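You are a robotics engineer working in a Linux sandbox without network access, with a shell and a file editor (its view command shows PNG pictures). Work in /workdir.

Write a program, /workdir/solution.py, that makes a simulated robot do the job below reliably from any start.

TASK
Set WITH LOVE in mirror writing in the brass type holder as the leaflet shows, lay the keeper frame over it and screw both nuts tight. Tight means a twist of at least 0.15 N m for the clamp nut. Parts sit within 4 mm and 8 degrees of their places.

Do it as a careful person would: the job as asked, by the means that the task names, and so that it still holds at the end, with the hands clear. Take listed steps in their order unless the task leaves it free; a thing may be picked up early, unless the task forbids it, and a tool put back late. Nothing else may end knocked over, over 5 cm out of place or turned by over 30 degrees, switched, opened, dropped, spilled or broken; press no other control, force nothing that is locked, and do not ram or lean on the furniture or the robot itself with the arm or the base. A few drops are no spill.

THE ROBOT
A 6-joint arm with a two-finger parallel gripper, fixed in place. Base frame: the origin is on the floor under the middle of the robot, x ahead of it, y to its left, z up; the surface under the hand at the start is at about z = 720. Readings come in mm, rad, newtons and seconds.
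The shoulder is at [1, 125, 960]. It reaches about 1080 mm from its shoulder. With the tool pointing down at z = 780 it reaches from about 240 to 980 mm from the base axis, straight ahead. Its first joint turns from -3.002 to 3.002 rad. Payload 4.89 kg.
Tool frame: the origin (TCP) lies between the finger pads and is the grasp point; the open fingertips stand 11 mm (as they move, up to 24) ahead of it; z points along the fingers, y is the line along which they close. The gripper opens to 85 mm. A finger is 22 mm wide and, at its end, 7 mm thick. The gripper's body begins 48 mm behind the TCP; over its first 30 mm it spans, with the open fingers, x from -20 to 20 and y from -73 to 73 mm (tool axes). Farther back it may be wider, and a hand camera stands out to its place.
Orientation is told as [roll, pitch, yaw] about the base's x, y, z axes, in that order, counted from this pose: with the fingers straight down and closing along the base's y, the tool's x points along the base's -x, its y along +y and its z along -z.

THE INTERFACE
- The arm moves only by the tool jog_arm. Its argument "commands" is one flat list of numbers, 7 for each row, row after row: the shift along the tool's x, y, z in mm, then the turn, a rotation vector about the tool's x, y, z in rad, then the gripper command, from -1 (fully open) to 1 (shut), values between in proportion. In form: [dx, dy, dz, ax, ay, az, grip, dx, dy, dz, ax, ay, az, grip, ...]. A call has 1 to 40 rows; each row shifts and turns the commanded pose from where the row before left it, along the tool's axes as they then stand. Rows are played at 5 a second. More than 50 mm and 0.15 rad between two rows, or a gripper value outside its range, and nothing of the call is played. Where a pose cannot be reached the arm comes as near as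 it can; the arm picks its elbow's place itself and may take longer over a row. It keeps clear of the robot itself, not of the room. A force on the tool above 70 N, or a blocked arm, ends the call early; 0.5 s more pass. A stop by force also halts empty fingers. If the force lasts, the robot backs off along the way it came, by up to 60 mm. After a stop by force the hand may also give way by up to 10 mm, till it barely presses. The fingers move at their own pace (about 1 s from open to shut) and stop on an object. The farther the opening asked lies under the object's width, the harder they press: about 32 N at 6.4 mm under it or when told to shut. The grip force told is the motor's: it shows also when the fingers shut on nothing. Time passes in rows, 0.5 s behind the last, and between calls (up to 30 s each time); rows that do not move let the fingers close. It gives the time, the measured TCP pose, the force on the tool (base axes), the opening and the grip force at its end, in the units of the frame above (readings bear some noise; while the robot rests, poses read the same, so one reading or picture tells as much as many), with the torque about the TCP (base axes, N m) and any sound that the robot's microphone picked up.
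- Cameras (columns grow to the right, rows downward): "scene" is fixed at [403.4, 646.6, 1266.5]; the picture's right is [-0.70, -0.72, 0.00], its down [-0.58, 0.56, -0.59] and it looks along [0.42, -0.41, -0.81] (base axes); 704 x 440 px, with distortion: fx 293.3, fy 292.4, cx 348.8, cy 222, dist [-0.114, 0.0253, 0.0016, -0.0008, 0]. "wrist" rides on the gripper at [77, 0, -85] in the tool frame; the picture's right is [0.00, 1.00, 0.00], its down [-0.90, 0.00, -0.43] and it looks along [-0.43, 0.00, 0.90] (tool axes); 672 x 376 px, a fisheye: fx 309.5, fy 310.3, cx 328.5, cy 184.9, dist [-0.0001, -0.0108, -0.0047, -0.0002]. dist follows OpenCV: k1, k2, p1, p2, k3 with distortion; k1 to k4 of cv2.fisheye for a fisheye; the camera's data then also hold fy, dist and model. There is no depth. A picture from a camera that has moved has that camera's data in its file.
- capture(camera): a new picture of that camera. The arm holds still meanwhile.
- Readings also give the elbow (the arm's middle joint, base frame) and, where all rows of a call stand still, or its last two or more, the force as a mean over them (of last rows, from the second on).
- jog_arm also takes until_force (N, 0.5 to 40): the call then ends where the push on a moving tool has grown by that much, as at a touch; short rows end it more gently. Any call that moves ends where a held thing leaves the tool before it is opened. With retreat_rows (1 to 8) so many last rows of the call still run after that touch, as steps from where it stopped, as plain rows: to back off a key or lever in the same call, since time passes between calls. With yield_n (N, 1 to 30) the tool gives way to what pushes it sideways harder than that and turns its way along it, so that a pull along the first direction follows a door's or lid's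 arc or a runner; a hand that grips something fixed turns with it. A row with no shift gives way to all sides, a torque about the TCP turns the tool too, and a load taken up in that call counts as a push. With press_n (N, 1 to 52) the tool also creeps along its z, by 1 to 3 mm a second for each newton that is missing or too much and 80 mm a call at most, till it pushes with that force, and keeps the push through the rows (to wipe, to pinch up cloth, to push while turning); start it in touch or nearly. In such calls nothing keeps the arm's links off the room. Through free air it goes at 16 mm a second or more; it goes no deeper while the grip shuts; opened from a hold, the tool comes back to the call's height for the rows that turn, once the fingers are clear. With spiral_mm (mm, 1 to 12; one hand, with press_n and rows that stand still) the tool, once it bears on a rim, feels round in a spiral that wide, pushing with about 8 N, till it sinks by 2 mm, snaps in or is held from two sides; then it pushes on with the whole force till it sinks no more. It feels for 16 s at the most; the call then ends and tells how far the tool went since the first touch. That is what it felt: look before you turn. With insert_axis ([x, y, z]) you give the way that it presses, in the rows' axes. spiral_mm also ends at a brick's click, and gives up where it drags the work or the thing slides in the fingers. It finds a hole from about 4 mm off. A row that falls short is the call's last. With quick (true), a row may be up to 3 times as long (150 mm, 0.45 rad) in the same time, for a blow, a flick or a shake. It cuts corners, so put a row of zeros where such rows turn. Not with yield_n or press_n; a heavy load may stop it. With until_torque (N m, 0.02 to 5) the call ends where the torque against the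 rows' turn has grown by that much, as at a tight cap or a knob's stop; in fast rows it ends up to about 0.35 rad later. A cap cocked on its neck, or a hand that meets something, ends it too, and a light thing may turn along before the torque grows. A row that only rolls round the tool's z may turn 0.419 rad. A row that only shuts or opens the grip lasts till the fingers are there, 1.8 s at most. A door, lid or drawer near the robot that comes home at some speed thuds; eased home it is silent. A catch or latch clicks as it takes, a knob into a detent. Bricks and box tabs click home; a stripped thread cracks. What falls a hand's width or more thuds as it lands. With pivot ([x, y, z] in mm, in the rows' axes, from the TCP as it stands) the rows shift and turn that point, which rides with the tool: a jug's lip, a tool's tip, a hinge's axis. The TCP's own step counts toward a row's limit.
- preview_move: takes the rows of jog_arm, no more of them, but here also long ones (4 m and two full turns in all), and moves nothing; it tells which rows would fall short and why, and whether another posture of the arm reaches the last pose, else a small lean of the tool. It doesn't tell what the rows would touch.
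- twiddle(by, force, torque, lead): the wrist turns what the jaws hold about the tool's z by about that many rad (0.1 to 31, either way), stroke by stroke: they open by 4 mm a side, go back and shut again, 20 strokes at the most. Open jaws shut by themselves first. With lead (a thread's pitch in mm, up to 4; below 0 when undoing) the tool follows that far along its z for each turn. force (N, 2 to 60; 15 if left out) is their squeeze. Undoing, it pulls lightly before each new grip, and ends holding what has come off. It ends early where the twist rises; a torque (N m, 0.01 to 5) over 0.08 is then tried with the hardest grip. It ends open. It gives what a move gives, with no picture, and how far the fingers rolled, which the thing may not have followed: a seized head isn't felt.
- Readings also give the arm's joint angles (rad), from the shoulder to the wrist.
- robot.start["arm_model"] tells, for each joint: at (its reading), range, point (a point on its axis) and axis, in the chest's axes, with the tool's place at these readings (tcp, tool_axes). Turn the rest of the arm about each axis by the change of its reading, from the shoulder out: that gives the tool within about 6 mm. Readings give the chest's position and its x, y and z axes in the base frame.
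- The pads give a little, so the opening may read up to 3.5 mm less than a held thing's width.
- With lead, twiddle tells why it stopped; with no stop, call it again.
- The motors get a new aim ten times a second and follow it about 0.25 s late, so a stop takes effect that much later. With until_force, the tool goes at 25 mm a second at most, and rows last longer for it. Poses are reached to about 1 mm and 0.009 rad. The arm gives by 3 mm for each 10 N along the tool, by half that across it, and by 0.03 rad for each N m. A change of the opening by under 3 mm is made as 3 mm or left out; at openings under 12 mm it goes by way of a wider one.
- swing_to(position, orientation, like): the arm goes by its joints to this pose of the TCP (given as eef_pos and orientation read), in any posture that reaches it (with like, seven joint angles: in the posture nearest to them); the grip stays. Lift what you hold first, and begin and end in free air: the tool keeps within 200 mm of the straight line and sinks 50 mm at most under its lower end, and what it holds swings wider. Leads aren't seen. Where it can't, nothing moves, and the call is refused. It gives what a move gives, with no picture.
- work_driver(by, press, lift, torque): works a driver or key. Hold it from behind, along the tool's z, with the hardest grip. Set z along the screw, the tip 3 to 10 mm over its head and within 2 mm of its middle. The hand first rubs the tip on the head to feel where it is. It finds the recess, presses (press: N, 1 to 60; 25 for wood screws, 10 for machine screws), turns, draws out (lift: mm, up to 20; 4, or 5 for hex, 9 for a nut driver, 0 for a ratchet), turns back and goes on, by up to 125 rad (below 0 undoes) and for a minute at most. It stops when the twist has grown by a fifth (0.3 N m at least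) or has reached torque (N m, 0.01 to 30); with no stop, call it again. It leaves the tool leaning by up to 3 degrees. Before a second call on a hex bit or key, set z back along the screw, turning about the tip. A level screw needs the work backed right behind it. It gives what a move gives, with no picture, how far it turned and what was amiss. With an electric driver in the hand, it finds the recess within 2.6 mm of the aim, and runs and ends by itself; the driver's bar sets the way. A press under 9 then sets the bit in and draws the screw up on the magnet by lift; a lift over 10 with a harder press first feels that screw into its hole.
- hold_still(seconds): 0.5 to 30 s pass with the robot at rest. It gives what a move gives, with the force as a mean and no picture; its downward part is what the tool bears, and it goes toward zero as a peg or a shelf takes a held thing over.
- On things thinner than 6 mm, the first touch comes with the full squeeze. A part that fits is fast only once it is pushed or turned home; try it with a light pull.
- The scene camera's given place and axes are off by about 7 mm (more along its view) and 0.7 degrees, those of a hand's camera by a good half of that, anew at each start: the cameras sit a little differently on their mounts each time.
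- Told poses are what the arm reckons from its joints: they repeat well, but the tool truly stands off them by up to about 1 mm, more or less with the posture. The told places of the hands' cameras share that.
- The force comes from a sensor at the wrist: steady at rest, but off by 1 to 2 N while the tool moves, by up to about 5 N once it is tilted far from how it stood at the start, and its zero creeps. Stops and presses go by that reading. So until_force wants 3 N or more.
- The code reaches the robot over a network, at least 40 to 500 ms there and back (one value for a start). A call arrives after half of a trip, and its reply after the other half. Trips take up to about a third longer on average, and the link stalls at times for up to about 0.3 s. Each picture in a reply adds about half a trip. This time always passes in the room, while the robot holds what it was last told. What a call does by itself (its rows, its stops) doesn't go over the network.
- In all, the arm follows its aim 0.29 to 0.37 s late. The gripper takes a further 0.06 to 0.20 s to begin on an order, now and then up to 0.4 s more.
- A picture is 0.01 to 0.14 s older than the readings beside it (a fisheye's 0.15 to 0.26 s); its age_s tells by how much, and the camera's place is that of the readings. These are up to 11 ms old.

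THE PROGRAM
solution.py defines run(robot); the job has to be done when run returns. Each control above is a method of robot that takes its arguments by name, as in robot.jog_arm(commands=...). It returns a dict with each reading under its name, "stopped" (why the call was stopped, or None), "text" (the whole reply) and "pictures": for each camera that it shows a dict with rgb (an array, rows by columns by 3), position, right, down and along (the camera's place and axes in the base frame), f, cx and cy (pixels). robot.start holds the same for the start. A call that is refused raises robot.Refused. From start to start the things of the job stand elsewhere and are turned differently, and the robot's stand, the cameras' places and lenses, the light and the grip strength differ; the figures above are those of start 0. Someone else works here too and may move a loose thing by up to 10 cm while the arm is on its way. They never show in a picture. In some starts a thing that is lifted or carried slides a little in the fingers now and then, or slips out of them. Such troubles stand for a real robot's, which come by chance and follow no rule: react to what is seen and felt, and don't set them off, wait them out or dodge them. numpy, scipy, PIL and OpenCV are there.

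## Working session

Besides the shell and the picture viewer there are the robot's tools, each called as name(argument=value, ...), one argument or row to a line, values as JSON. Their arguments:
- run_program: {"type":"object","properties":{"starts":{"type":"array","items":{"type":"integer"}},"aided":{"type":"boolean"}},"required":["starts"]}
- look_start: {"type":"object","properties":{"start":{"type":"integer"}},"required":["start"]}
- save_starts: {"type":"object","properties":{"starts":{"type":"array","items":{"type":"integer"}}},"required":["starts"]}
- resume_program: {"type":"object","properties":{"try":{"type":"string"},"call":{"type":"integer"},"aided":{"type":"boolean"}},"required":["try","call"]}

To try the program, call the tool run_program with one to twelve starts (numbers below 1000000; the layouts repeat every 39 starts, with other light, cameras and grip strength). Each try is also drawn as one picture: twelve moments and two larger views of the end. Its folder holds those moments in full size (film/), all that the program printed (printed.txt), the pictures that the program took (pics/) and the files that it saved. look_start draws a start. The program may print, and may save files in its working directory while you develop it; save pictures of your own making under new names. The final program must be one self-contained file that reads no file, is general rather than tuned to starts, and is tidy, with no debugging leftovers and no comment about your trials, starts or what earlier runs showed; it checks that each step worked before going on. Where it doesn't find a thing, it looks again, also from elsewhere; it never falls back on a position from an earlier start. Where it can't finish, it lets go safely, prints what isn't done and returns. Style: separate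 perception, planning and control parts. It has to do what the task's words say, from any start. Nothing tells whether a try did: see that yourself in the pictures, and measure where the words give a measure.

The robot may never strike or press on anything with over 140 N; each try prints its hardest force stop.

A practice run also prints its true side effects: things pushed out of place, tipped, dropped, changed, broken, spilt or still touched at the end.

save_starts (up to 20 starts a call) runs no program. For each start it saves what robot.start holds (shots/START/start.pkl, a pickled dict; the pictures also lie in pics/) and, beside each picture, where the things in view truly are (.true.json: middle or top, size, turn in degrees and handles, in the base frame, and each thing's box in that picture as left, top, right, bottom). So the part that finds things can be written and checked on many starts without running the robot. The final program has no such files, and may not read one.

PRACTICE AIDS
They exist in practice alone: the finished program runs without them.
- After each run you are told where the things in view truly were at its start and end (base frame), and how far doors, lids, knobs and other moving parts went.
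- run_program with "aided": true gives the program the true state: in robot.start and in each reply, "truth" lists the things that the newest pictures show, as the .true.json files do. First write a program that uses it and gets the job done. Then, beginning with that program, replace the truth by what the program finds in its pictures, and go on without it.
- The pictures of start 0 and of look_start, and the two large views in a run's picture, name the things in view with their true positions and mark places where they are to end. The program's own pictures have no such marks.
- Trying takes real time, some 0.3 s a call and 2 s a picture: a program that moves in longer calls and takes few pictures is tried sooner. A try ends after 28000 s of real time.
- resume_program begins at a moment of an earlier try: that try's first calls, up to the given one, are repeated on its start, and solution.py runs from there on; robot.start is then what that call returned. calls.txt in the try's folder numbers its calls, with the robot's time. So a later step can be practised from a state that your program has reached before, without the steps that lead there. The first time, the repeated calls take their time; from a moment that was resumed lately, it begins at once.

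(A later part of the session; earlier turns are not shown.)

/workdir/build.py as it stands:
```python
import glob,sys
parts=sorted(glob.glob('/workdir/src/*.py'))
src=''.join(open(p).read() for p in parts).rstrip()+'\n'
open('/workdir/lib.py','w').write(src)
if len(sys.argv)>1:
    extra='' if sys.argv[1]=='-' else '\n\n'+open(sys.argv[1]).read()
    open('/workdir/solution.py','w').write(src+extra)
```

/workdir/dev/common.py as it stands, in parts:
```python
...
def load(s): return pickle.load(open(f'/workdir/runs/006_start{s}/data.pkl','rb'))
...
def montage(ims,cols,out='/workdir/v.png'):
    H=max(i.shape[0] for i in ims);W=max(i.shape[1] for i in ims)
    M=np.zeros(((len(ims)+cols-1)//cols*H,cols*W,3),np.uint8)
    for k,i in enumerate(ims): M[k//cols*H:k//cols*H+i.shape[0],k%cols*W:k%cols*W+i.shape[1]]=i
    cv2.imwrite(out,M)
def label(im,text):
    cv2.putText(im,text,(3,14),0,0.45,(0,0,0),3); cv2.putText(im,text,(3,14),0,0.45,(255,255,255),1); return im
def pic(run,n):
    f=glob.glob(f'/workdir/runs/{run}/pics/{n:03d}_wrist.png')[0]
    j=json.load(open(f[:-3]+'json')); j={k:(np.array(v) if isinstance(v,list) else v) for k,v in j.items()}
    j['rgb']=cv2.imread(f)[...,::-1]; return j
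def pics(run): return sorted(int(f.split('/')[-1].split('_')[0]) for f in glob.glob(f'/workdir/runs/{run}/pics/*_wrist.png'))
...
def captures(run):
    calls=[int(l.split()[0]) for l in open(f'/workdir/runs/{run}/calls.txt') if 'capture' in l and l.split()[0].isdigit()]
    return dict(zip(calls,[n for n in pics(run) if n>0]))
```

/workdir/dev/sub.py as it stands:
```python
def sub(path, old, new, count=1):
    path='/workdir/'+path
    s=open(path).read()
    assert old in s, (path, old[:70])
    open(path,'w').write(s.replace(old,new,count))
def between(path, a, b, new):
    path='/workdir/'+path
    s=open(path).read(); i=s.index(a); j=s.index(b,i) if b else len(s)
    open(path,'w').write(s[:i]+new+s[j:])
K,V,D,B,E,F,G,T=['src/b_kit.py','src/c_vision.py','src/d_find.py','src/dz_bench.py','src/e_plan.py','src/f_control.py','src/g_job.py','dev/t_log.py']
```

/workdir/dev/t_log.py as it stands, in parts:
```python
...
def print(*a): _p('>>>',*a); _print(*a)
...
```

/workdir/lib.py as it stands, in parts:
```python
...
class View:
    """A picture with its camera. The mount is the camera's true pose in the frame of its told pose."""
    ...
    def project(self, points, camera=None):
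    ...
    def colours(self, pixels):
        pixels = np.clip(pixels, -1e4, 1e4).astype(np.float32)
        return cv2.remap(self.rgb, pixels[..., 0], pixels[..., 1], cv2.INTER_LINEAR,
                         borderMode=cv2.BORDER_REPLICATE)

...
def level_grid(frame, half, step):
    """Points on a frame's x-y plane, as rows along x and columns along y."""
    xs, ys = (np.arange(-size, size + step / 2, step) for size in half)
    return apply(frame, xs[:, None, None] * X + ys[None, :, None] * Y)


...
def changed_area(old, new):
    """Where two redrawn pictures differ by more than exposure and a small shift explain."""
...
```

```bash
cd /workdir; cut -c1-180 runs/029_start8/full.txt | tail -n +14 | grep -v 'feel False\|took w'
```

```text
[57 622s] DROP 'keeper' [-25.  -12.   36.5] -> [(array([-25.1, -43.8,  -3.3]), 20, -45.0)]
[57 622s] >>> Could not yet lay the keeper frame on: dropped on purpose.
[67 639s]     keeperfit none
[75 656s]     keeperfit [-25.2 -43.1  -6.5] T19.3
[75 656s] keeper [-25.2 -43.1  -6.5] -0.1
[83 676s]   dragged to [-25.3 -70.3  -6.5]
[90 688s]     keeperfit [-25.2 -57.1 -13. ] T0.3
[90 688s] keeper [-25.2 -57.1 -13. ] 0.8
[90 688s]   take 'keeper' lean 0 open 20.3 span 11.3
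[97 701s]   put [ -20. -100.  -13.] T0
[99 708s]     feel True [ -20.  -116.6   12.8] left 4.2 w 11.2
[108 723s]     keeperfit [-20.4 -99.8 -13. ] T0.2
[108 723s] keeper [-20.4 -99.8 -13. ] -0.2
[108 723s]   take 'keeper' lean 0 open 58 span 44.0
[118 743s] STOP stopped in row 1: the held thing left the tool; the commanded pose is now the measured one
[119 743s] DROP 'keeper' [ 1.5  2.  26.5] -> [(array([  9. ,  56.5, -11.3]), 0, -46.0)]
[119 743s] >>> Could not yet lay the keeper frame on: dropped on purpose.
[129 760s]     keeperfit none
[137 777s]     keeperfit [  9.2  56.5 -13. ] T0.1
[137 777s] keeper [  9.2  56.5 -13. ] -1.4
[137 777s]   take 'keeper' lean 0 open 20.3 span 11.3
[144 791s]   put [   0. -100.  -13.] T0
[146 802s]     feel True [  -0.1 -116.4   12.8] left 4.4 w 11.2
[155 815s]     keeperfit [  0.1 -99.7 -13. ] T0.0
[155 815s] keeper [  0.1 -99.7 -13. ] 0.0
[155 815s]   take 'keeper' lean 0 open 58 span 44.0
[166 836s] DROP 'keeper' [30.  69.9 42.5] -> [(array([29.5, 67.1, -5.3]), 14, 135.0)]
[166 836s] >>> Could not yet lay the keeper frame on: dropped on purpose.
[176 852s]     keeperfit none
[184 868s]     keeperfit [29.9 67.9 -8. ] T14.4
[184 868s] keeper [29.9 67.9 -8. ] -0.5
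[192 886s]   dragged to [29.6 40.7 -8. ]
[199 898s]     keeperfit [ 30.   62.2 -12.5] T1.2
[199 898s] keeper [ 30.   62.2 -12.5] 0.3
[199 898s]   take 'keeper' lean 1 open 20.3 span 11.3
[206 913s]   put [  20. -100.  -13.] T0
[208 924s]     feel True [  21.4 -116.7   12.9] left 5.3 w 11.2
[217 938s]     keeperfit [  21.6 -100.3  -13. ] T0.1
[217 938s] keeper [  21.6 -100.3  -13. ] 0.2
[217 938s]   take 'keeper' lean 0 open 58 span 44.0
[227 955s]     held d [-0.1  0.   0.6] rot [ 0.   0.1 -0.1] sup 0.82 ['TRUE', array([-0.4,  0.1, -0.3]), 0]
[229 958s]     feel True [ 0.7  0.5 38.9] left 21.8 w 43.6
[231 960s]     held d [-0.   0.   0.1] rot [ 0.  0. -0.] sup 0.88 ['TRUE', array([-0.6, -0.1,  0.1]), 0]
[233 963s]     feel True [ 0.4  0.4 38. ] left 20.8 w 43.6
[235 965s]     held d [ 0.1 -0.   0. ] rot [ 0.  -0.5  0.1] sup 0.87 ['TRUE', array([-0.2, -0.3, -0.8]), 1]
[238 970s]     feel True [-0.8  0.5 39.2] left 22.0 w 43.6
[240 971s]     held d [ 0.  0. -0.] rot [ 0. -0.  0.] sup 0.86 ['TRUE', array([-0.2,  0.2, -0.8]), 0]
[242 976s]     feel True [ 0.3 -0.5 22.4] left 5.2 w 43.6
[252 993s]     keeperfit [-0.3  0.   0.3] T0.1
[252 993s] keeper [-0.3  0.   0.3] -0.2
[257 1007s]   stud 1 None 'nut' at [85.5  0.1 10.7] yaw -0 T0 q-0.62 s0.18 l1.00
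[266 1020s]   examine [189.5  69.1] 'nut' at [189.5  69.1   5.2] yaw 45 T0 q0.49 s0.74 l0.95
[266 1020s]   take 'nut' lean 8 open 34 span 21.6
[278 1046s] DROP 'nut' [88.8  1.8 33. ] -> [(array([144.7,  37.9,  -6.3]), 0, -120.0)]
[278 1046s] >>> Could not yet nut1: dropped on purpose.
[286 1060s]   stud 1 None 'nut' at [85.8 -0.4 15.5] yaw -0 T0 q-0.62 s0.16 l1.00
[290 1065s]   newcomers [array([123.2,  23.4,  12.4])]
[295 1073s]   examine [-190.4   69.7] 'nut' at [-190.4   69.7    5.6] yaw 45 T0 q0.43 s0.72 l0.75
[295 1073s]   take 'nut' lean 0 open 34 span 21.6
[307 1098s] DROP 'nut' [19.9  5.1 47. ] -> [(array([21.7, 39.5, -6.3]), 180, 134.0)]
[307 1098s] >>> Could not yet nut1: dropped on purpose.
[315 1111s]   stud 1 None 'nut' at [85.9  0.2 16. ] yaw 0 T0 q-0.61 s0.16 l1.00
[319 1116s]   newcomers [array([123.1,  23.1,  12.5]), array([21.1, 33.3,  2.8])]
[319 1116s]   lift_off [21.1 38.3 12.8] 180
[327 1136s]     feel True [ 20.2 -89.4  13.5] left 1.4 w 22.1
[334 1145s]   newcomers [array([122.6,  23. ,  12.7])]
[343 1165s]   examine [ 20.5 -88.8] 'nut' at [ 20.5 -88.8  -6.3] yaw 165 T180 q0.42 s0.47 l0.11
[351 1188s]   examine [ 20.4 -89.3] 'nut' at [ 20.4 -89.3  -7. ] yaw -135 T180 q0.44 s0.48 l0.15
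[351 1188s]   take 'nut' lean 54 open 33.6 span 21.6
[359 1210s]   put [ 20.  -93.   -2.2] T90
[362 1227s]     feel True [ 20.2 -81.2  12.3] left 4.6 w 21.6
[373 1255s]   examine [ 17.6 -97.4] 'nut' at [ 17.6 -97.4  -2.9] yaw -89 T90 q0.59 s0.73 l0.23
[381 1280s]   examine [ 17.5 -97.2] 'nut' at [ 17.5 -97.2  -2.8] yaw 92 T90 q0.56 s0.71 l0.19
[381 1280s]   take 'nut' lean 36 open 33.6 span 21.6
[388 1299s]   put [  20. -100.  -13.] T0
[390 1310s]     feel True [   6.  -108.1    9.3] left 3.3 w 22.1
[397 1327s]   examine [  19.8 -100.4] 'nut' at [  19.8 -100.4   -6.6] yaw 45 T0 q0.47 s0.76 l0.51
[401 1336s]   examine [  20.2 -100.3] 'nut' at [  20.2 -100.3   -6.7] yaw 45 T0 q0.48 s0.68 l0.52
[401 1336s]   take 'nut' lean 0 open 34 span 21.6
[412 1360s] DROP 'nut' [54.8 -1.  31. ] -> [(array([144.7,  37.9,  -6.3]), 0, -120.0)]
[412 1360s] >>> Could not yet nut1: dropped on purpose.
[420 1373s]   stud 1 None 'nut' at [85.5  0.3 15.2] yaw -0 T0 q-0.62 s0.15 l1.00
[424 1378s]   newcomers [array([59.5,  0.7, 20.9]), array([123.1,  23.7,  12.6]), array([60. ,  4.8, -8. ])]
[424 1378s]   lift_off [59.5  0.7 43.1] 90
[442 1413s]   newcomers [array([123.4,  23.9,  12.8])]
[447 1421s]   examine [ 57.3 -90.4] 'nut' at [ 57.3 -90.4  -6.6] yaw 45 T0 q0.47 s0.74 l0.59
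[451 1430s]   examine [ 57.4 -90.5] 'nut' at [ 57.4 -90.5  -5.9] yaw 45 T0 q0.48 s0.80 l0.54
[451 1430s]   take 'nut' lean 0 open 34 span 21.6
[462 1454s] DROP 'nut' [-69.9  -3.3  33. ] -> [(array([144.7,  37.9,  -6.3]), 0, -120.0)]
[462 1454s] >>> Could not yet nut1: dropped on purpose.
[470 1468s]   stud 1 None 'nut' at [85.3 -0.5 12.5] yaw 0 T0 q-0.62 s0.14 l1.00
[474 1473s]   newcomers [array([-68.5, -14.5,  14.8]), array([122.6,  23.8,  12.7])]
[474 1473s]   lift_off [-68.5 -23.5  30.5] 180
[492 1506s]   newcomers [array([122.7,  23.3,  12.5]), array([ -4.6, -11.5,  21.8])]
[492 1506s]   lift_off [ -4.6 -11.5  43.1] 180
[505 1526s]   newcomers [array([122.8,  23. ,  12.7]), array([ -7.3, -13.7,  23. ])]
[505 1526s]   lift_off [ -7.3 -22.7  30.5] 180
[517 1545s]   newcomers [array([122.6,  23.6,  12.7]), array([ -6.3, -11.1,  23.2]), array([-55.9,  -1.5,  21.1])]
[517 1545s]   lift_off [ -6.3 -11.1  43.1] -90
[534 1585s]   examine [-60.9 -82.1] 'nut' at [-60.9 -82.1  -2.7] yaw 0 T90 q0.47 s0.64 l0.20
[542 1609s]   examine [-60.8 -82.2] 'nut' at [-60.8 -82.2  -2.7] yaw 0 T90 q0.50 s0.68 l0.22
[542 1609s]   take 'nut' lean 36 open 33.6 span 21.6
[550 1627s]   put [-60. -80. -13.] T0
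[553 1642s]     feel True [-77.5 -90.4   9.5] left 4.7 w 21.1
[560 1658s]   examine [-60.1 -79.8] 'nut' at [-60.1 -79.8  -6.5] yaw 45 T0 q0.42 s0.71 l0.59
[564 1668s]   examine [-60.  -79.9] 'nut' at [-60.  -79.9  -6.6] yaw 45 T0 q0.45 s0.71 l0.55
[564 1668s]   take 'nut' lean 0 open 34 span 21.6
[576 1693s] DROP 'nut' [119.8 -80.2  47. ] -> [(array([144.7,  37.9,  -6.3]), 0, -120.0)]
[576 1693s] >>> Could not yet nut1: dropped on purpose.
[584 1706s]   stud 1 None 'nut' at [85.9 -0.2 16. ] yaw -0 T0 q-0.62 s0.16 l1.00
[588 1711s]   newcomers [array([122.7,  23.7,  12.6]), array([-55. ,  -2.5,  21.8])]
[588 1711s]   lift_off [-55.   -2.5  43.1] 90
[601 1735s]   newcomers [array([122.6,  23. ,  12.9]), array([-55.6,  -2.9,  22.2])]
[601 1735s]   lift_off [-55.6  -2.9  43.1] 180
[613 1757s]   newcomers [array([122.9,  22.8,  12.2]), array([-55. ,  -4.3,  21.6]), array([-30.2, -18.4,  30.3])]
[613 1757s]   lift_off [-55.   -4.3  43.1] 135
[626 1778s]   newcomers [array([122.5,  23.1,  12.5]), array([-55.8,  -1.4,  21.8])]
[626 1778s]   lift_off [-55.8  -1.4  43.1] -90
[640 1804s]   survey K(-201,-74)0.67 | N(-150,-10)0.67 | nut(138,-106)0.57 | nut(146,36)0.70
[648 1825s]   examine [ 138.7 -105.8] 'nut' at [ 138.7 -105.8   -6.9] yaw -135 T180 q0.48 s0.47 l0.15
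[652 1837s]   examine [145.5  37.2] 'nut' at [145.5  37.2  -6.4] yaw 45 T0 q0.47 s0.72 l0.61
[652 1837s]   take 'nut' lean 0 open 34 span 21.6
[660 1856s]     held d [ 0.  -0.   1.5] rot [-0.  0.  0.] sup 0.69 ['TRUE', array([ 0.7,  0.9, -0.4]), 1]
[663 1861s]     feel True [86.4 -0.5 47.1] left 7.5 w 21.1
[670 1873s]   stud 1 10.27223625787883 'nut' at [86.  -0.7 17.3] yaw -0 T0 q0.43 s0.67 l1.00
[675 1885s]   stud -1 None 'nut' at [-85.3  -0.5  16.4] yaw -0 T0 q-0.61 s0.16 l1.00
[688 1912s]   examine [189.2  70.8] none
[696 1936s]   examine [ 138.9 -105.7] 'nut' at [ 138.9 -105.7   -6.1] yaw 33 T180 q0.45 s0.48 l0.09
[696 1936s]   take 'nut' lean 54 open 33.6 span 21.6
[703 1952s]   put [ 133.9 -103.5   -2.2] T90
[705 1961s]     feel True [ 123.4 -109.2   12.7] left 4.2 w 20.8
[716 1985s]   examine [139.7 -95.5] 'nut' at [139.7 -95.5  -5.8] yaw 45 T0 q0.40 s0.38 l0.01
[724 2009s]   examine [137.3 -97.1] 'nut' at [137.3 -97.1  -2.8] yaw -150 T90 q0.53 s0.63 l0.06
[724 2009s]   take 'nut' lean 36 open 33.6 span 21.6
[731 2031s]   put [ 140. -100.  -13.] T0
[733 2040s]     feel True [ 125.9 -108.1    9.2] left 3.8 w 22.1
[740 2056s]   examine [ 140.3 -100. ] 'nut' at [ 140.3 -100.    -6.6] yaw 45 T0 q0.49 s0.71 l0.51
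[744 2066s]   examine [ 140.2 -100. ] 'nut' at [ 140.2 -100.    -6.3] yaw 45 T0 q0.53 s0.72 l0.52
[744 2066s]   take 'nut' lean 0 open 34 span 21.6
[752 2084s]     held d [ 0.  -0.   1.1] rot [-0.  0.  0.] sup 0.70 ['TRUE', array([ 0.5,  0.7, -1. ]), 1]
[756 2090s]     feel True [-86.5  -0.3  42.3] left 3.5 w 21.6
[763 2103s]   stud -1 10.653414307854973 'nut' at [-86.3  -0.3  17.7] yaw -0 T0 q0.39 s0.68 l1.00
[768 2112s]   examine [-200.5  -74.8] 'K' at [-200.5  -74.8   -1.6] yaw 0 T0 q0.71 s0.84 l0.37
[773 2122s]   examine [-150.4  -10. ] 'N' at [-150.4  -10.    -1.7] yaw 0 T0 q0.71 s0.79 l0.48
[776 2127s] >>> Done.
[776 2127s] cpu 133
```

```bash
cd /workdir/dev; cat > c_tmp.py <<'EOF'
from common import *
r='029_start8'; L=pickle.load(open(f'/workdir/runs/{r}/log.pkl','rb')); M=L[-1]['mount']; H=L[-1]['holder']
C=captures(r); cs=sorted(C); print([c for c in cs if 500<c<540])
off=266
ims=[]
def pair(n):
    i=max(k for k,c in enumerate(cs) if c<=n+off); return [View(pic(r,C[c]),M,85) for c in cs[i-1:i+1]]
plane=level_grid(H,(130,50),0.7)
ref=pair(261)
for n in (261,492,588):
    for a,b in zip(ref,pair(n)):
        im=b.colours(b.project(plane)); ch=changed_area(a.colours(a.project(plane)),im)
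        im=cv2.resize(np.ascontiguousarray(im.transpose(1,0,2)[::-1,:,::-1]).astype(np.uint8),None,fx=2,fy=2,interpolation=cv2.INTER_CUBIC)
        ch=cv2.resize(np.ascontiguousarray(ch.T[::-1]),None,fx=2,fy=2,interpolation=cv2.INTER_NEAREST)
        cv2.drawContours(im,cv2.findContours(ch,cv2.RETR_LIST,cv2.CHAIN_APPROX_NONE)[0],-1,(0,0,255),1)
        ims.append(label(im,str(n)))
montage(ims,2)
EOF
python3 c_tmp.py; head -3 ../runs/029_start8/calls.txt | cut -c1-200; ls ../runs/029_start8/pics | head -3
```

```text
[501, 506, 514, 516, 518, 521, 523, 525, 527, 530, 532]
1 5.2 s jog_arm
2 5.3 s capture
3 9.7 s jog_arm
1002_wrist.json
1002_wrist.png
1004_wrist.json
```

```bash
cd /workdir/dev; python3 - <<'EOF'
from common import *
r='029_start8'
P=pics(r); calls=[int(l.split()[0]) for l in open(f'/workdir/runs/{r}/calls.txt') if 'capture' in l and l.split()[0].isdigit()]
print(len(P),P[:12],P[-3:]); print(len(calls),[c for c in calls if c>260][:12],calls[-3:])
EOF
```

```text
182 [308, 310, 312, 314, 316, 318, 320, 322, 324, 327, 329, 332] [1099, 1102, 1104]
242 [266, 268, 270, 272, 274, 276, 278, 280, 282, 284, 286, 289] [1034, 1037, 1039]
```

View /workdir/v.png

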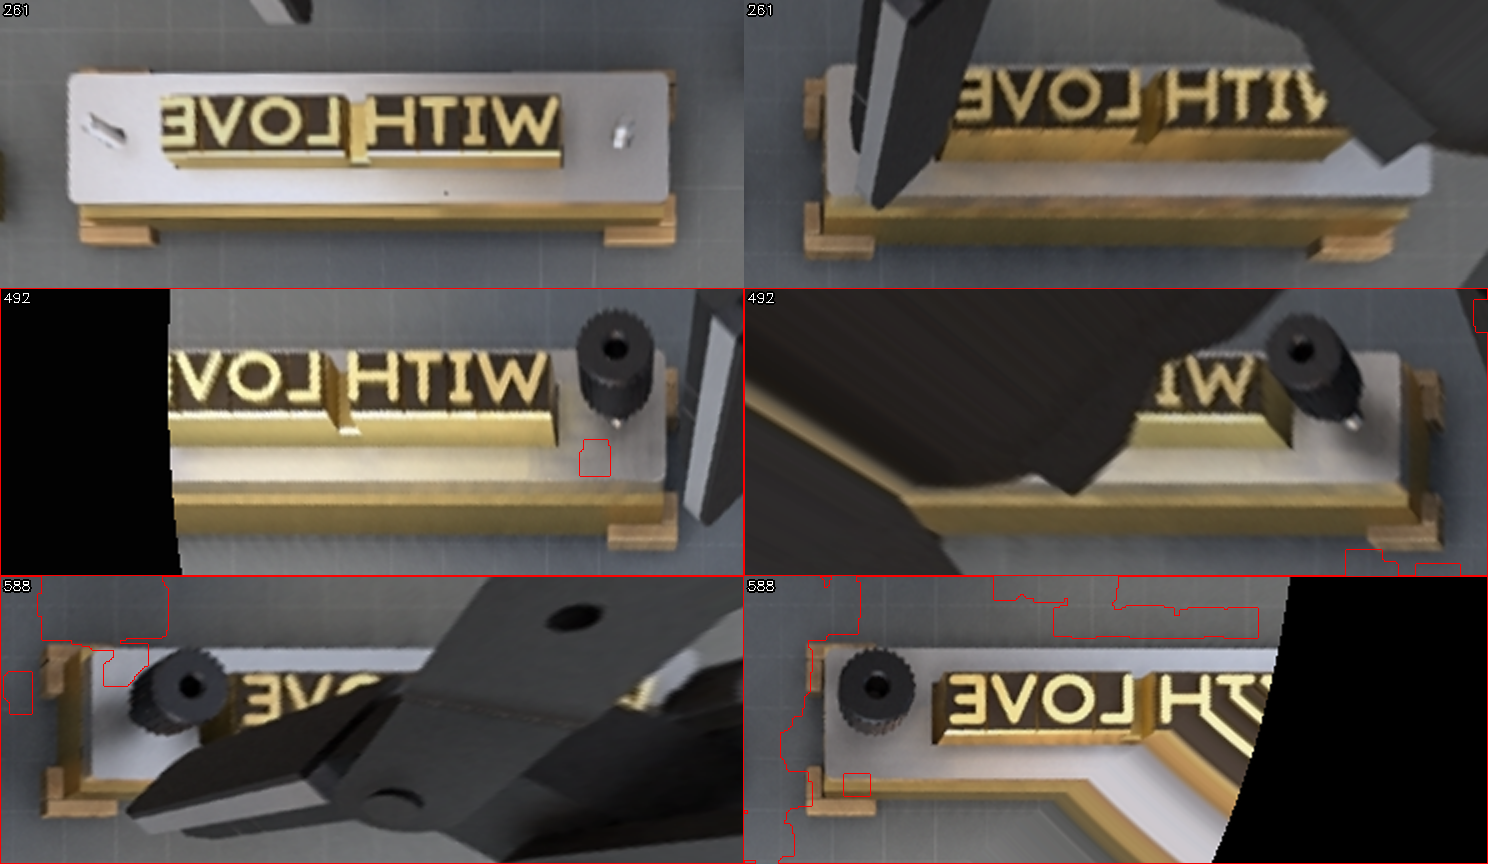

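```bash
cd /workdir/dev; python3 - <<'EOF'
from sub import *
sub('dev/common.py',"return dict(zip(calls,[n for n in pics(run) if n>0]))","return dict(zip(calls[::-1],[n for n in pics(run) if n>0][::-1]))")
EOF
python3 c_tmp.py
```

```text
[501, 506, 514, 516, 518, 521, 523, 525, 527, 530, 532]
```

View /workdir/v.png

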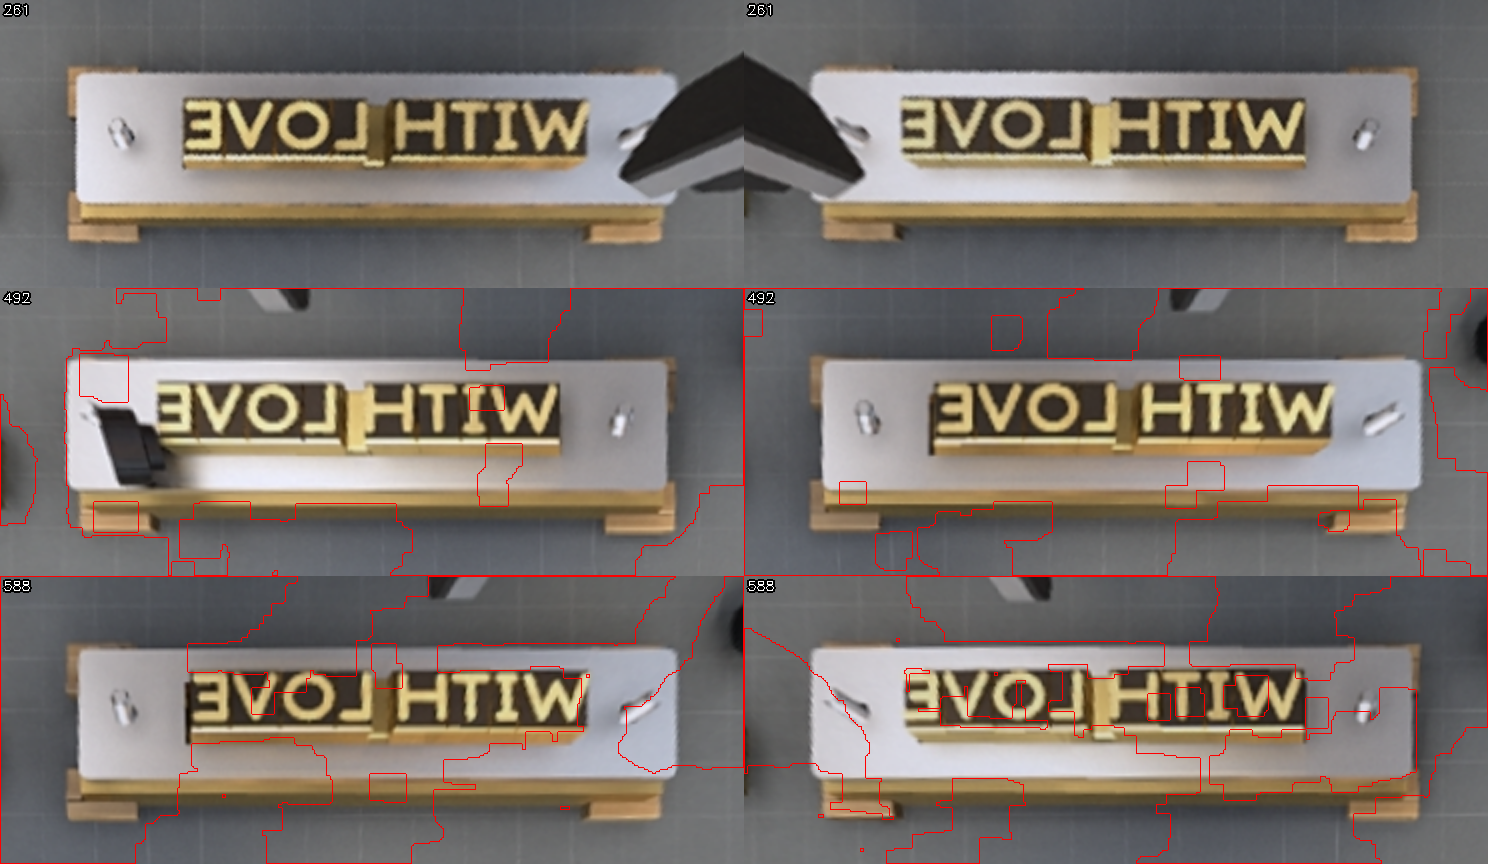

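```bash
cd /workdir/dev; python3 - <<'EOF'
from sub import *
sub('dev/common.py',"return dict(zip(calls[::-1],[n for n in pics(run) if n>0][::-1]))","P=sorted({int(f.split('/')[-1].split('_')[0]) for f in glob.glob(f'/workdir/runs/{run}/pics/*.png')}); W=set(pics(run))\n    return {c:n for c,n in zip(calls[::-1],[n for n in P if n>0][::-1]) if n in W}")
EOF
python3 c_tmp.py
```

```text
[501, 506, 514, 516, 518, 521, 523, 525, 527, 530, 532]
```

View /workdir/v.png

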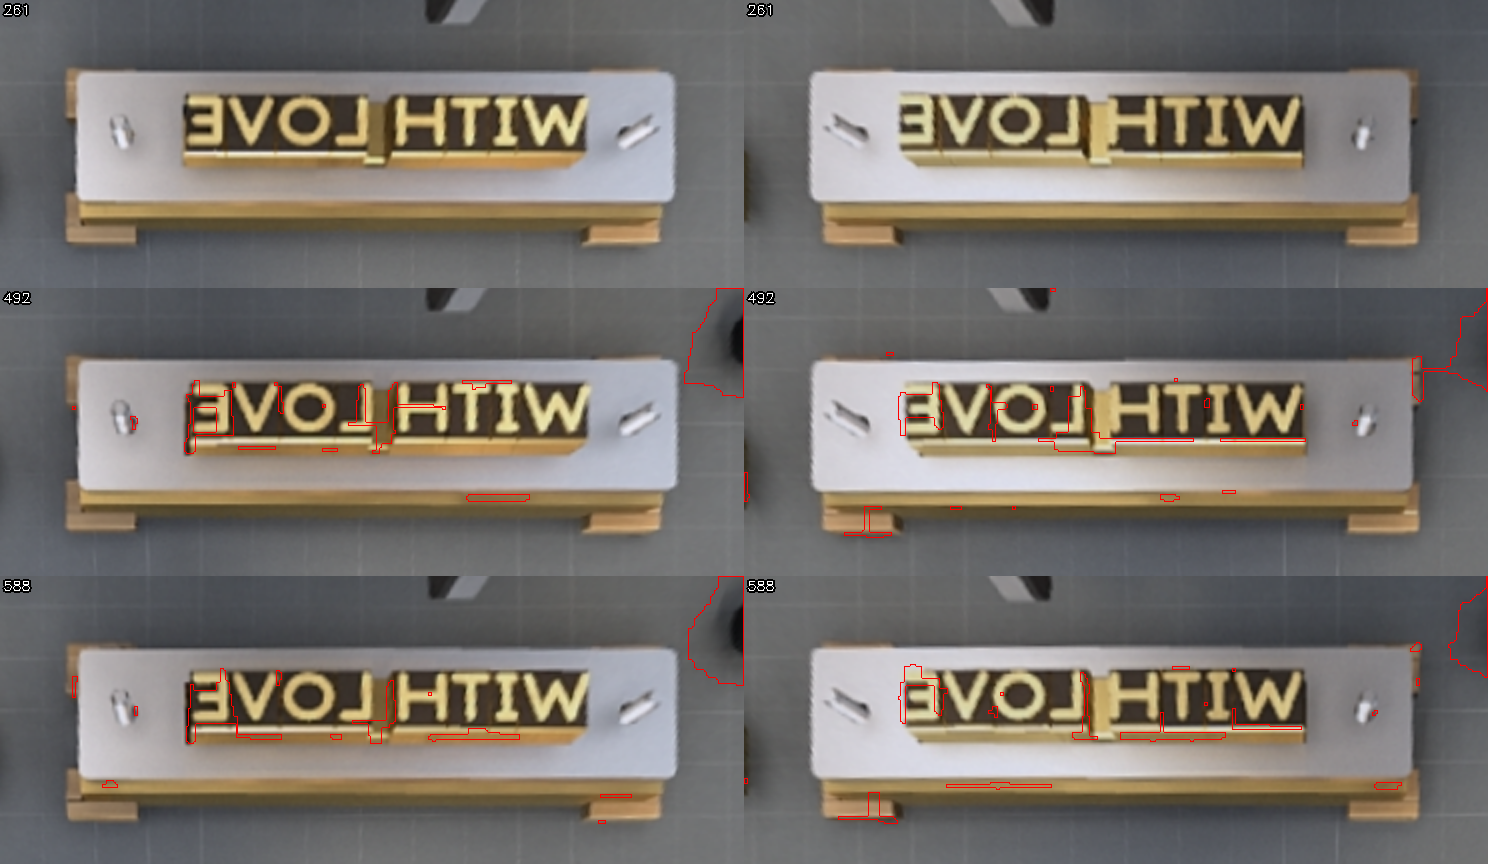

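```bash
cd /workdir; python3 build.py dev/t_log.py; rm -rf /tmp/src_030; cp -r src /tmp/src_030; cat dev/rep.py
```

```text
import sys,glob,re
for pat in sys.argv[1:]:
  for d in sorted(glob.glob(f'/workdir/runs/{pat}*')):
    try: L=open(d+'/full.txt').read().splitlines()
    except OSError: print(d,'no log'); continue
    print('==',d.split('/')[-1],L[-1])
    feels=0
    for i,l in enumerate(L):
        if any(k in l for k in ('>>>','twist','pushed','TEXT','SOUND','seen z')) or ('take' in l and 'lean 0' not in l and 'keeper' not in l): print('  ',l[:170].replace('a move was cut short (stopped in row','(row').replace('; the commanded pose is now the measured one',''))
```

run_program(
  starts=[44,68,41,42,43,46,48,49],
)

```text
start 44: the program ran to its end; ended at 1884 s after 940 calls; force stops 0; side effects: none; picture: runs/030_start44/film.png
truly, at the start (base frame, mm): letter w slug middle [701.0, 449.0, 741.0], turned 148.0 degrees; letter i slug middle [702.0, 310.0, 732.0], turned -36.0 degrees; letter t slug middle [732.0, 418.0, 741.0], turned -97.0 degrees; letter h slug middle [525.0, 725.0, 741.0], turned -69.0 degrees; spacer slug middle [824.0, 322.0, 738.0], turned -89.0 degrees; letter l slug middle [583.0, 474.0, 741.0], turned 96.0 degrees; letter o slug middle [532.0, 542.0, 741.0], turned -16.0 degrees; letter v slug middle [817.0, 417.0, 741.0], turned -132.0 degrees; letter e slug middle [655.0, 510.0, 741.0], turned 110.0 degrees; keeper frame middle [817.0, 605.0, 742.0], turned -45.0 degrees; clamp nut middle [654.0, 711.0, 749.0], turned -45.0 degrees; clamp nut middle [923.0, 442.0, 749.0], turned -45.0 degrees; letter k slug middle [544.0, 615.0, 741.0], turned -45.0 degrees
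truly, at the end (base frame, mm): letter w slug middle [777.0, 488.0, 749.0], turned -45.0 degrees; letter i slug middle [766.0, 500.0, 749.0], turned -45.0 degrees; letter t slug middle [758.0, 508.0, 749.0], turned -45.0 degrees; letter h slug middle [747.0, 519.0, 749.0], turned -45.0 degrees; spacer slug middle [739.0, 528.0, 746.0], turned -45.0 degrees; letter l slug middle [732.0, 534.0, 749.0], turned -45.0 degrees; letter o slug middle [721.0, 545.0, 749.0], turned 135.0 degrees; letter v slug middle [709.0, 557.0, 749.0], turned -45.0 degrees; letter e slug middle [699.0, 567.0, 749.0], turned -45.0 degrees; keeper frame middle [739.0, 527.0, 746.0], turned -45.0 degrees; clamp nut middle [679.0, 588.0, 756.0], turned 127.0 degrees; clamp nut middle [800.0, 465.0, 756.0], turned -136.0 degrees; letter n slug middle [626.0, 626.0, 741.0], turned -45.0 degrees; type holder middle [739.0, 527.0, 745.0], turned -45.0 degrees; type kit board middle [746.0, 534.0, 733.0], turned -45.0 degrees; letter k slug middle [545.0, 615.0, 741.0], turned -45.0 degrees
Done.

start 68: the program ran to its end; ended at 1549 s after 864 calls; force stops 0; side effects: none; picture: runs/030_start68/film.png
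truly, at the start (base frame, mm): letter w slug middle [622.0, 442.0, 741.0], turned -116.0 degrees; letter i slug middle [699.0, 366.0, 741.0], turned -94.0 degrees; letter t slug middle [740.0, 344.0, 741.0], turned -22.0 degrees; letter h slug middle [515.0, 679.0, 741.0], turned -102.0 degrees; spacer slug middle [706.0, 475.0, 738.0], turned 106.0 degrees; letter l slug middle [470.0, 627.0, 741.0], turned -76.0 degrees; letter o slug middle [586.0, 484.0, 741.0], turned 1.0 degrees; letter v slug middle [682.0, 516.0, 741.0], turned 50.0 degrees; letter e slug middle [495.0, 529.0, 731.0], turned -142.0 degrees; keeper frame middle [817.0, 605.0, 742.0], turned -45.0 degrees; clamp nut middle [654.0, 711.0, 749.0], turned -45.0 degrees; clamp nut middle [923.0, 442.0, 749.0], turned -45.0 degrees
truly, at the end (base frame, mm): letter w slug middle [778.0, 489.0, 749.0], turned -45.0 degrees; letter i slug middle [766.0, 500.0, 749.0], turned -45.0 degrees; letter t slug middle [758.0, 508.0, 749.0], turned -45.0 degrees; letter h slug middle [747.0, 520.0, 749.0], turned 135.0 degrees; spacer slug middle [739.0, 528.0, 746.0], turned -45.0 degrees; letter l slug middle [732.0, 535.0, 749.0], turned -45.0 degrees; letter o slug middle [722.0, 545.0, 749.0], turned 135.0 degrees; letter v slug middle [710.0, 557.0, 749.0], turned -45.0 degrees; letter e slug middle [699.0, 568.0, 749.0], turned -45.0 degrees; keeper frame middle [740.0, 527.0, 746.0], turned -45.0 degrees; clamp nut middle [679.0, 588.0, 756.0], turned 129.0 degrees; clamp nut middle [800.0, 466.0, 756.0], turned -133.0 degrees; letter n slug middle [626.0, 626.0, 741.0], turned -45.0 degrees; type holder middle [740.0, 527.0, 745.0], turned -45.0 degrees; type kit board middle [746.0, 534.0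, 733.0], turned -45.0 degrees; letter k slug middle [545.0, 616.0, 741.0], turned -45.0 degrees
Done.

start 41: the program ran to its end; ended at 1853 s after 997 calls; force stops 0; side effects: none; picture: runs/030_start41/film.png
truly, at the start (base frame, mm): letter w slug middle [429.0, 495.0, 741.0], turned 72.0 degrees; letter i slug middle [402.0, 460.0, 741.0], turned 116.0 degrees; letter t slug middle [593.0, 342.0, 741.0], turned 138.0 degrees; letter h slug middle [438.0, 429.0, 741.0], turned 179.0 degrees; spacer slug middle [689.0, 325.0, 738.0], turned 57.0 degrees; letter l slug middle [298.0, 646.0, 741.0], turned -147.0 degrees; letter o slug middle [308.0, 564.0, 741.0], turned 29.0 degrees; letter v slug middle [698.0, 254.0, 731.0], turned -39.0 degrees; letter e slug middle [485.0, 474.0, 741.0], turned -19.0 degrees; keeper frame middle [605.0, 605.0, 742.0], turned -45.0 degrees; clamp nut middle [442.0, 711.0, 749.0], turned -45.0 degrees; clamp nut middle [711.0, 442.0, 749.0], turned -45.0 degrees; letter k slug middle [332.0, 615.0, 741.0], turned -45.0 degrees; letter n slug middle [414.0, 626.0, 741.0], turned -45.0 degrees
truly, at the end (base frame, mm): letter w slug middle [565.0, 488.0, 749.0], turned -45.0 degrees; letter i slug middle [554.0, 499.0, 749.0], turned 135.0 degrees; letter t slug middle [546.0, 507.0, 749.0], turned -45.0 degrees; letter h slug middle [535.0, 518.0, 749.0], turned -45.0 degrees; spacer slug middle [526.0, 527.0, 746.0], turned 135.0 degrees; letter l slug middle [520.0, 534.0, 749.0], turned -45.0 degrees; letter o slug middle [509.0, 544.0, 749.0], turned 135.0 degrees; letter v slug middle [497.0, 556.0, 749.0], turned -45.0 degrees; letter e slug middle [487.0, 567.0, 749.0], turned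 -45.0 degrees; keeper frame middle [527.0, 526.0, 746.0], turned -45.0 degrees; clamp nut middle [466.0, 587.0, 756.0], turned 83.0 degrees; clamp nut middle [588.0, 465.0, 756.0], turned 84.0 degrees; letter n slug middle [414.0, 626.0, 741.0], turned -45.0 degrees; letter k slug middle [332.0, 615.0, 741.0], turned -45.0 degrees; type holder middle [527.0, 526.0, 745.0], turned -45.0 degrees; type kit board middle [534.0, 534.0, 733.0], turned -45.0 degrees
Could not yet set the line of type: a move was cut short (stopped in row 11: the held thing left the tool; the commanded pose is now the measured one).
Could not yet set the line of type: a move was cut short (stopped in row 10: the held thing left the tool; the commanded pose is now the measured one).
Could not yet set the line of type: a move was cut short (stopped in row 8: the held thing left the tool; the commanded pose is now the measured one).
Could not yet set the line of type: a move was cut short (stopped in row 8: the held thing left the tool; the commanded pose is now the measured one).
Done.

start 42: the program ran to its end; ended at 1498 s after 807 calls; force stops 0; side effects: none; picture: runs/030_start42/film.png
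truly, at the start (base frame, mm): letter w slug middle [576.0, 340.0, 741.0], turned 24.0 degrees; letter i slug middle [443.0, 414.0, 741.0], turned -102.0 degrees; letter t slug middle [534.0, 392.0, 741.0], turned -141.0 degrees; letter h slug middle [380.0, 568.0, 741.0], turned -43.0 degrees; spacer slug middle [618.0, 191.0, 728.0], turned 52.0 degrees; letter l slug middle [313.0, 503.0, 731.0], turned -20.0 degrees; letter o slug middle [324.0, 570.0, 741.0], turned -107.0 degrees; letter v slug middle [792.0, 249.0, 741.0], turned 169.0 degrees; letter e slug middle [486.0, 397.0, 741.0], turned 115.0 degrees; keeper frame middle [675.0, 534.0, 742.0], turned -45.0 degrees; clamp nut middle [513.0, 640.0, 749.0], turned -45.0 degrees; clamp nut middle [781.0, 371.0, 749.0], turned -45.0 degrees; letter k slug middle [403.0, 544.0, 741.0], turned -45.0 degrees
truly, at the end (base frame, mm): letter w slug middle [636.0, 418.0, 749.0], turned -45.0 degrees; letter i slug middle [624.0, 429.0, 749.0], turned -45.0 degrees; letter t slug middle [616.0, 437.0, 749.0], turned -45.0 degrees; letter h slug middle [605.0, 448.0, 749.0], turned -45.0 degrees; spacer slug middle [597.0, 457.0, 746.0], turned -45.0 degrees; letter l slug middle [590.0, 464.0, 749.0], turned -45.0 degrees; letter o slug middle [580.0, 474.0, 749.0], turned -45.0 degrees; letter v slug middle [568.0, 486.0, 749.0], turned -45.0 degrees; letter e slug middle [557.0, 496.0, 749.0], turned -45.0 degrees; keeper frame middle [597.0, 456.0, 746.0], turned -45.0 degrees; clamp nut middle [537.0, 517.0, 756.0], turned 86.0 degrees; clamp nut middle [658.0, 395.0, 756.0], turned 87.0 degrees; letter n slug middle [484.0, 555.0, 741.0], turned -45.0 degrees; letter k slug middle [403.0, 545.0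, 741.0], turned -45.0 degrees; type holder middle [598.0, 456.0, 745.0], turned -45.0 degrees; type kit board middle [605.0, 463.0, 733.0], turned -45.0 degrees
Could not yet lay the keeper frame on: a move was cut short (stopped in row 4: the held thing left the tool; the commanded pose is now the measured one).
Done.

start 43: the program ran to its end; ended at 1738 s after 763 calls; force stops 0; side effects: none; picture: runs/030_start43/film.png
truly, at the start (base frame, mm): letter w slug middle [823.0, 328.0, 741.0], turned 63.0 degrees; letter i slug middle [589.0, 360.0, 731.0], turned -132.0 degrees; letter t slug middle [658.0, 303.0, 731.0], turned 145.0 degrees; letter h slug middle [671.0, 446.0, 741.0], turned 54.0 degrees; spacer slug middle [724.0, 345.0, 738.0], turned -58.0 degrees; letter l slug middle [503.0, 502.0, 741.0], turned 115.0 degrees; letter o slug middle [504.0, 626.0, 741.0], turned -72.0 degrees; letter v slug middle [791.0, 226.0, 741.0], turned 38.0 degrees; letter e slug middle [583.0, 476.0, 741.0], turned -26.0 degrees; keeper frame middle [781.0, 569.0, 742.0], turned -45.0 degrees; clamp nut middle [619.0, 675.0, 749.0], turned -45.0 degrees; clamp nut middle [887.0, 407.0, 749.0], turned -45.0 degrees
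truly, at the end (base frame, mm): letter w slug middle [742.0, 453.0, 749.0], turned -45.0 degrees; letter i slug middle [731.0, 464.0, 749.0], turned 135.0 degrees; letter t slug middle [723.0, 472.0, 749.0], turned -45.0 degrees; letter h slug middle [712.0, 484.0, 749.0], turned -45.0 degrees; spacer slug middle [726.0, 370.0, 733.0], turned 57.0 degrees; letter l slug middle [503.0, 502.0, 741.0], turned 115.0 degrees; letter o slug middle [504.0, 626.0, 741.0], turned -72.0 degrees; letter v slug middle [791.0, 226.0, 741.0], turned 38.0 degrees; letter e slug middle [583.0, 476.0, 741.0], turned -26.0 degrees; keeper frame middle [781.0, 569.0, 742.0], turned -45.0 degrees; clamp nut middle [619.0, 675.0, 749.0], turned -45.0 degrees; clamp nut middle [887.0, 407.0, 749.0], turned -45.0 degrees; type holder middle [704.0, 491.0, 745.0], turned -45.0 degrees; type kit board middle [711.0, 499.0, 733.0], turned -45.0 degrees; letter n slug middle [590.0, 590.0, 741.0], turned -45.0 degrees; letter k slug middle [509.0, 580.0, 741.0], turned -45.0 degrees
Could not yet measure the holder: the camera cannot be brought there.
Could not yet set the line of type: the fingers did not close on the spacer.
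Could not yet set the line of type: the fingers did not close on the spacer.
Could not yet set the line of type: the fingers did not close on the spacer.
Could not yet set the line of type: the fingers did not close on the spacer.
Could not yet set the line of type: the fingers did not close on the spacer.
Could not yet set the line of type: the fingers did not close on the spacer.
Could not yet set the line of type: the fingers did not close on the spacer.
Could not yet set the line of type: the fingers did not close on the spacer.
Could not yet set the line of type: the fingers did not close on the spacer.
Could not yet set the line of type: the fingers did not close on the spacer.
Could not yet set the line of type: the fingers did not close on the spacer.
Could not yet set the line of type: the fingers did not close on the spacer.
Could not yet set the line of type: the fingers did not close on the spacer.
Could not yet set the line of type: the fingers did not close on the spacer.
Could not yet set the line of type: the fingers did not close on the spacer.
Could not yet set the line of type: the fingers did not close on the spacer.
Could not yet set the line of type: the fingers did not close on the spacer.
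Could not yet set the line of type: the fingers did not close on the spacer.
Could not yet set the line of type: the fingers did not close on the spacer.
Could not yet set the line of type: the fingers did not close on the spacer.
Could not yet set the line of type: the fingers did not close on the spacer.
Could not yet set the line of type: the fingers did not close on the spacer.
Could not yet set the line of type: the fingers did not close on the spacer.
Could not yet set the line of type: the fingers did not close on the spacer.
Not done: set the line of type; lay the keeper frame on; screw the first nut tight; screw the second nut tight; see that the spare letters are in place

start 46: the program ran to its end; ended at 1694 s after 877 calls; force stops 0; side effects: none; picture: runs/030_start46/film.png
truly, at the start (base frame, mm): letter w slug middle [619.0, 410.0, 741.0], turned 110.0 degrees; letter i slug middle [683.0, 234.0, 741.0], turned -138.0 degrees; letter t slug middle [449.0, 466.0, 741.0], turned -180.0 degrees; letter h slug middle [600.0, 349.0, 741.0], turned -168.0 degrees; spacer slug middle [745.0, 193.0, 738.0], turned -179.0 degrees; letter l slug middle [499.0, 512.0, 741.0], turned 60.0 degrees; letter o slug middle [456.0, 653.0, 741.0], turned 0.0 degrees; letter v slug middle [518.0, 363.0, 728.0], turned -9.0 degrees; letter e slug middle [495.0, 385.0, 731.0], turned -22.0 degrees; keeper frame middle [746.0, 534.0, 742.0], turned -45.0 degrees; clamp nut middle [583.0, 640.0, 749.0], turned -45.0 degrees; clamp nut middle [852.0, 372.0, 749.0], turned -45.0 degrees
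truly, at the end (base frame, mm): letter w slug middle [707.0, 418.0, 749.0], turned -45.0 degrees; letter i slug middle [696.0, 430.0, 749.0], turned 135.0 degrees; letter t slug middle [688.0, 438.0, 749.0], turned -45.0 degrees; letter h slug middle [677.0, 449.0, 749.0], turned -45.0 degrees; spacer slug middle [668.0, 457.0, 746.0], turned -45.0 degrees; letter l slug middle [662.0, 464.0, 749.0], turned -45.0 degrees; letter o slug middle [651.0, 475.0, 749.0], turned 135.0 degrees; letter v slug middle [639.0, 487.0, 749.0], turned -45.0 degrees; letter e slug middle [628.0, 497.0, 749.0], turned -45.0 degrees; keeper frame middle [670.0, 456.0, 746.0], turned -45.0 degrees; clamp nut middle [608.0, 517.0, 756.0], turned 90.0 degrees; clamp nut middle [730.0, 396.0, 756.0], turned 90.0 degrees; letter n slug middle [555.0, 555.0, 741.0], turned -45.0 degrees; type holder middle [669.0, 456.0, 745.0], turned -45.0 degrees; type kit board middle [675.0, 464.0, 733.0], turned -45.0 degrees; letter k slug middle [474.0, 545.0, 741.0], turned -45.0 degrees
Done.

start 48: the program ran to its end; ended at 1441 s after 543 calls; force stops 0; side effects: none; picture: runs/030_start48/film.png
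truly, at the start (base frame, mm): letter w slug middle [485.0, 361.0, 741.0], turned 26.0 degrees; letter i slug middle [423.0, 369.0, 741.0], turned -33.0 degrees; letter t slug middle [450.0, 335.0, 741.0], turned -148.0 degrees; letter h slug middle [280.0, 452.0, 728.0], turned 73.0 degrees; spacer slug middle [638.0, 244.0, 738.0], turned -125.0 degrees; letter l slug middle [234.0, 518.0, 731.0], turned 57.0 degrees; letter o slug middle [445.0, 427.0, 741.0], turned 163.0 degrees; letter v slug middle [528.0, 216.0, 731.0], turned 85.0 degrees; letter e slug middle [368.0, 377.0, 731.0], turned 17.0 degrees; keeper frame middle [569.0, 569.0, 742.0], turned -45.0 degrees; clamp nut middle [406.0, 675.0, 749.0], turned -45.0 degrees; clamp nut middle [675.0, 407.0, 749.0], turned -45.0 degrees
truly, at the end (base frame, mm): letter w slug middle [530.0, 453.0, 749.0], turned -45.0 degrees; letter i slug middle [519.0, 465.0, 749.0], turned -45.0 degrees; letter t slug middle [510.0, 473.0, 749.0], turned -45.0 degrees; letter h slug middle [280.0, 452.0, 728.0], turned 73.0 degrees; spacer slug middle [638.0, 244.0, 738.0], turned -125.0 degrees; letter l slug middle [234.0, 518.0, 731.0], turned 57.0 degrees; letter o slug middle [445.0, 427.0, 741.0], turned 163.0 degrees; letter v slug middle [528.0, 216.0, 731.0], turned 85.0 degrees; letter e slug middle [368.0, 377.0, 731.0], turned 17.0 degrees; keeper frame middle [569.0, 569.0, 742.0], turned -45.0 degrees; clamp nut middle [406.0, 675.0, 749.0], turned -45.0 degrees; clamp nut middle [675.0, 407.0, 749.0], turned -45.0 degrees; letter k slug middle [297.0, 580.0, 741.0], turned -45.0 degrees; letter n slug middle [378.0, 591.0, 741.0], turned -45.0 degrees; type holder middle [492.0, 491.0, 745.0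], turned -45.0 degrees; type kit board middle [498.0, 499.0, 733.0], turned -45.0 degrees
Could not yet set the line of type: a move was cut short (out of reach).
Could not yet set the line of type: a move was cut short (out of reach).
Could not yet set the line of type: a move was cut short (out of reach).
Could not yet set the line of type: a move was cut short (out of reach).
Could not yet set the line of type: a move was cut short (out of reach).
Could not yet set the line of type: a move was cut short (out of reach).
Could not yet set the line of type: a move was cut short (out of reach).
Could not yet set the line of type: a move was cut short (out of reach).
Could not yet set the line of type: a move was cut short (out of reach).
Could not yet set the line of type: a move was cut short (out of reach).
Could not yet set the line of type: a move was cut short (out of reach).
Could not yet set the line of type: a move was cut short (out of reach).
Could not yet set the line of type: a move was cut short (out of reach).
Could not yet set the line of type: a move was cut short (out of reach).
Could not yet set the line of type: a move was cut short (out of reach).
Could not yet set the line of type: a move was cut short (out of reach).
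Could not yet set the line of type: a move was cut short (out of reach).
Could not yet set the line of type: a move was cut short (out of reach).
Could not yet set the line of type: a move was cut short (out of reach).
Could not yet set the line of type: a move was cut short (out of reach).
Could not yet set the line of type: a move was cut short (out of reach).
Could not yet set the line of type: a move was cut short (out of reach).
Could not yet set the line of type: a move was cut short (out of reach).
Could not yet set the line of type: a move was cut short (out of reach).
Not done: set the line of type; lay the keeper frame on; screw the first nut tight; screw the second nut tight; see that the spare letters are in place

start 49: the program ran to its end; ended at 1795 s after 925 calls; force stops 0; side effects: none; picture: runs/030_start49/film.png
truly, at the start (base frame, mm): letter w slug middle [546.0, 399.0, 741.0], turned -179.0 degrees; letter i slug middle [757.0, 224.0, 741.0], turned 127.0 degrees; letter t slug middle [436.0, 490.0, 741.0], turned 46.0 degrees; letter h slug middle [471.0, 444.0, 741.0], turned -96.0 degrees; spacer slug middle [541.0, 501.0, 738.0], turned 95.0 degrees; letter l slug middle [376.0, 564.0, 741.0], turned -113.0 degrees; letter o slug middle [381.0, 640.0, 741.0], turned 136.0 degrees; letter v slug middle [502.0, 480.0, 741.0], turned 23.0 degrees; letter e slug middle [618.0, 257.0, 726.0], turned 39.0 degrees; keeper frame middle [710.0, 570.0, 742.0], turned -45.0 degrees; clamp nut middle [548.0, 676.0, 749.0], turned -45.0 degrees; clamp nut middle [817.0, 407.0, 749.0], turned -45.0 degrees
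truly, at the end (base frame, mm): letter w slug middle [671.0, 453.0, 749.0], turned -45.0 degrees; letter i slug middle [660.0, 465.0, 749.0], turned 135.0 degrees; letter t slug middle [652.0, 473.0, 749.0], turned -45.0 degrees; letter h slug middle [641.0, 484.0, 749.0], turned 135.0 degrees; spacer slug middle [633.0, 492.0, 746.0], turned -45.0 degrees; letter l slug middle [626.0, 499.0, 749.0], turned -45.0 degrees; letter o slug middle [615.0, 510.0, 749.0], turned 135.0 degrees; letter v slug middle [603.0, 522.0, 749.0], turned -45.0 degrees; letter e slug middle [593.0, 532.0, 749.0], turned -45.0 degrees; keeper frame middle [634.0, 492.0, 746.0], turned -45.0 degrees; clamp nut middle [573.0, 552.0, 756.0], turned 87.0 degrees; clamp nut middle [694.0, 431.0, 756.0], turned 90.0 degrees; letter n slug middle [520.0, 591.0, 741.0], turned -45.0 degrees; letter k slug middle [438.0, 580.0, 741.0], turned -45.0 degrees; type holder middle [633.0, 492.0, 745.0], turned -45.0 degrees; type kit board middle [640.0, 499.0, 733.0], turned -45.0 degrees
Could not yet set the line of type: a move was cut short (stopped in row 9: the held thing left the tool; the commanded pose is now the measured one).
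Could not yet set the line of type: a move was cut short (stopped in row 5: the held thing left the tool; the commanded pose is now the measured one).
Could not yet set the line of type: a move was cut short (stopped in row 8: the held thing left the tool; the commanded pose is now the measured one).
Done.
```

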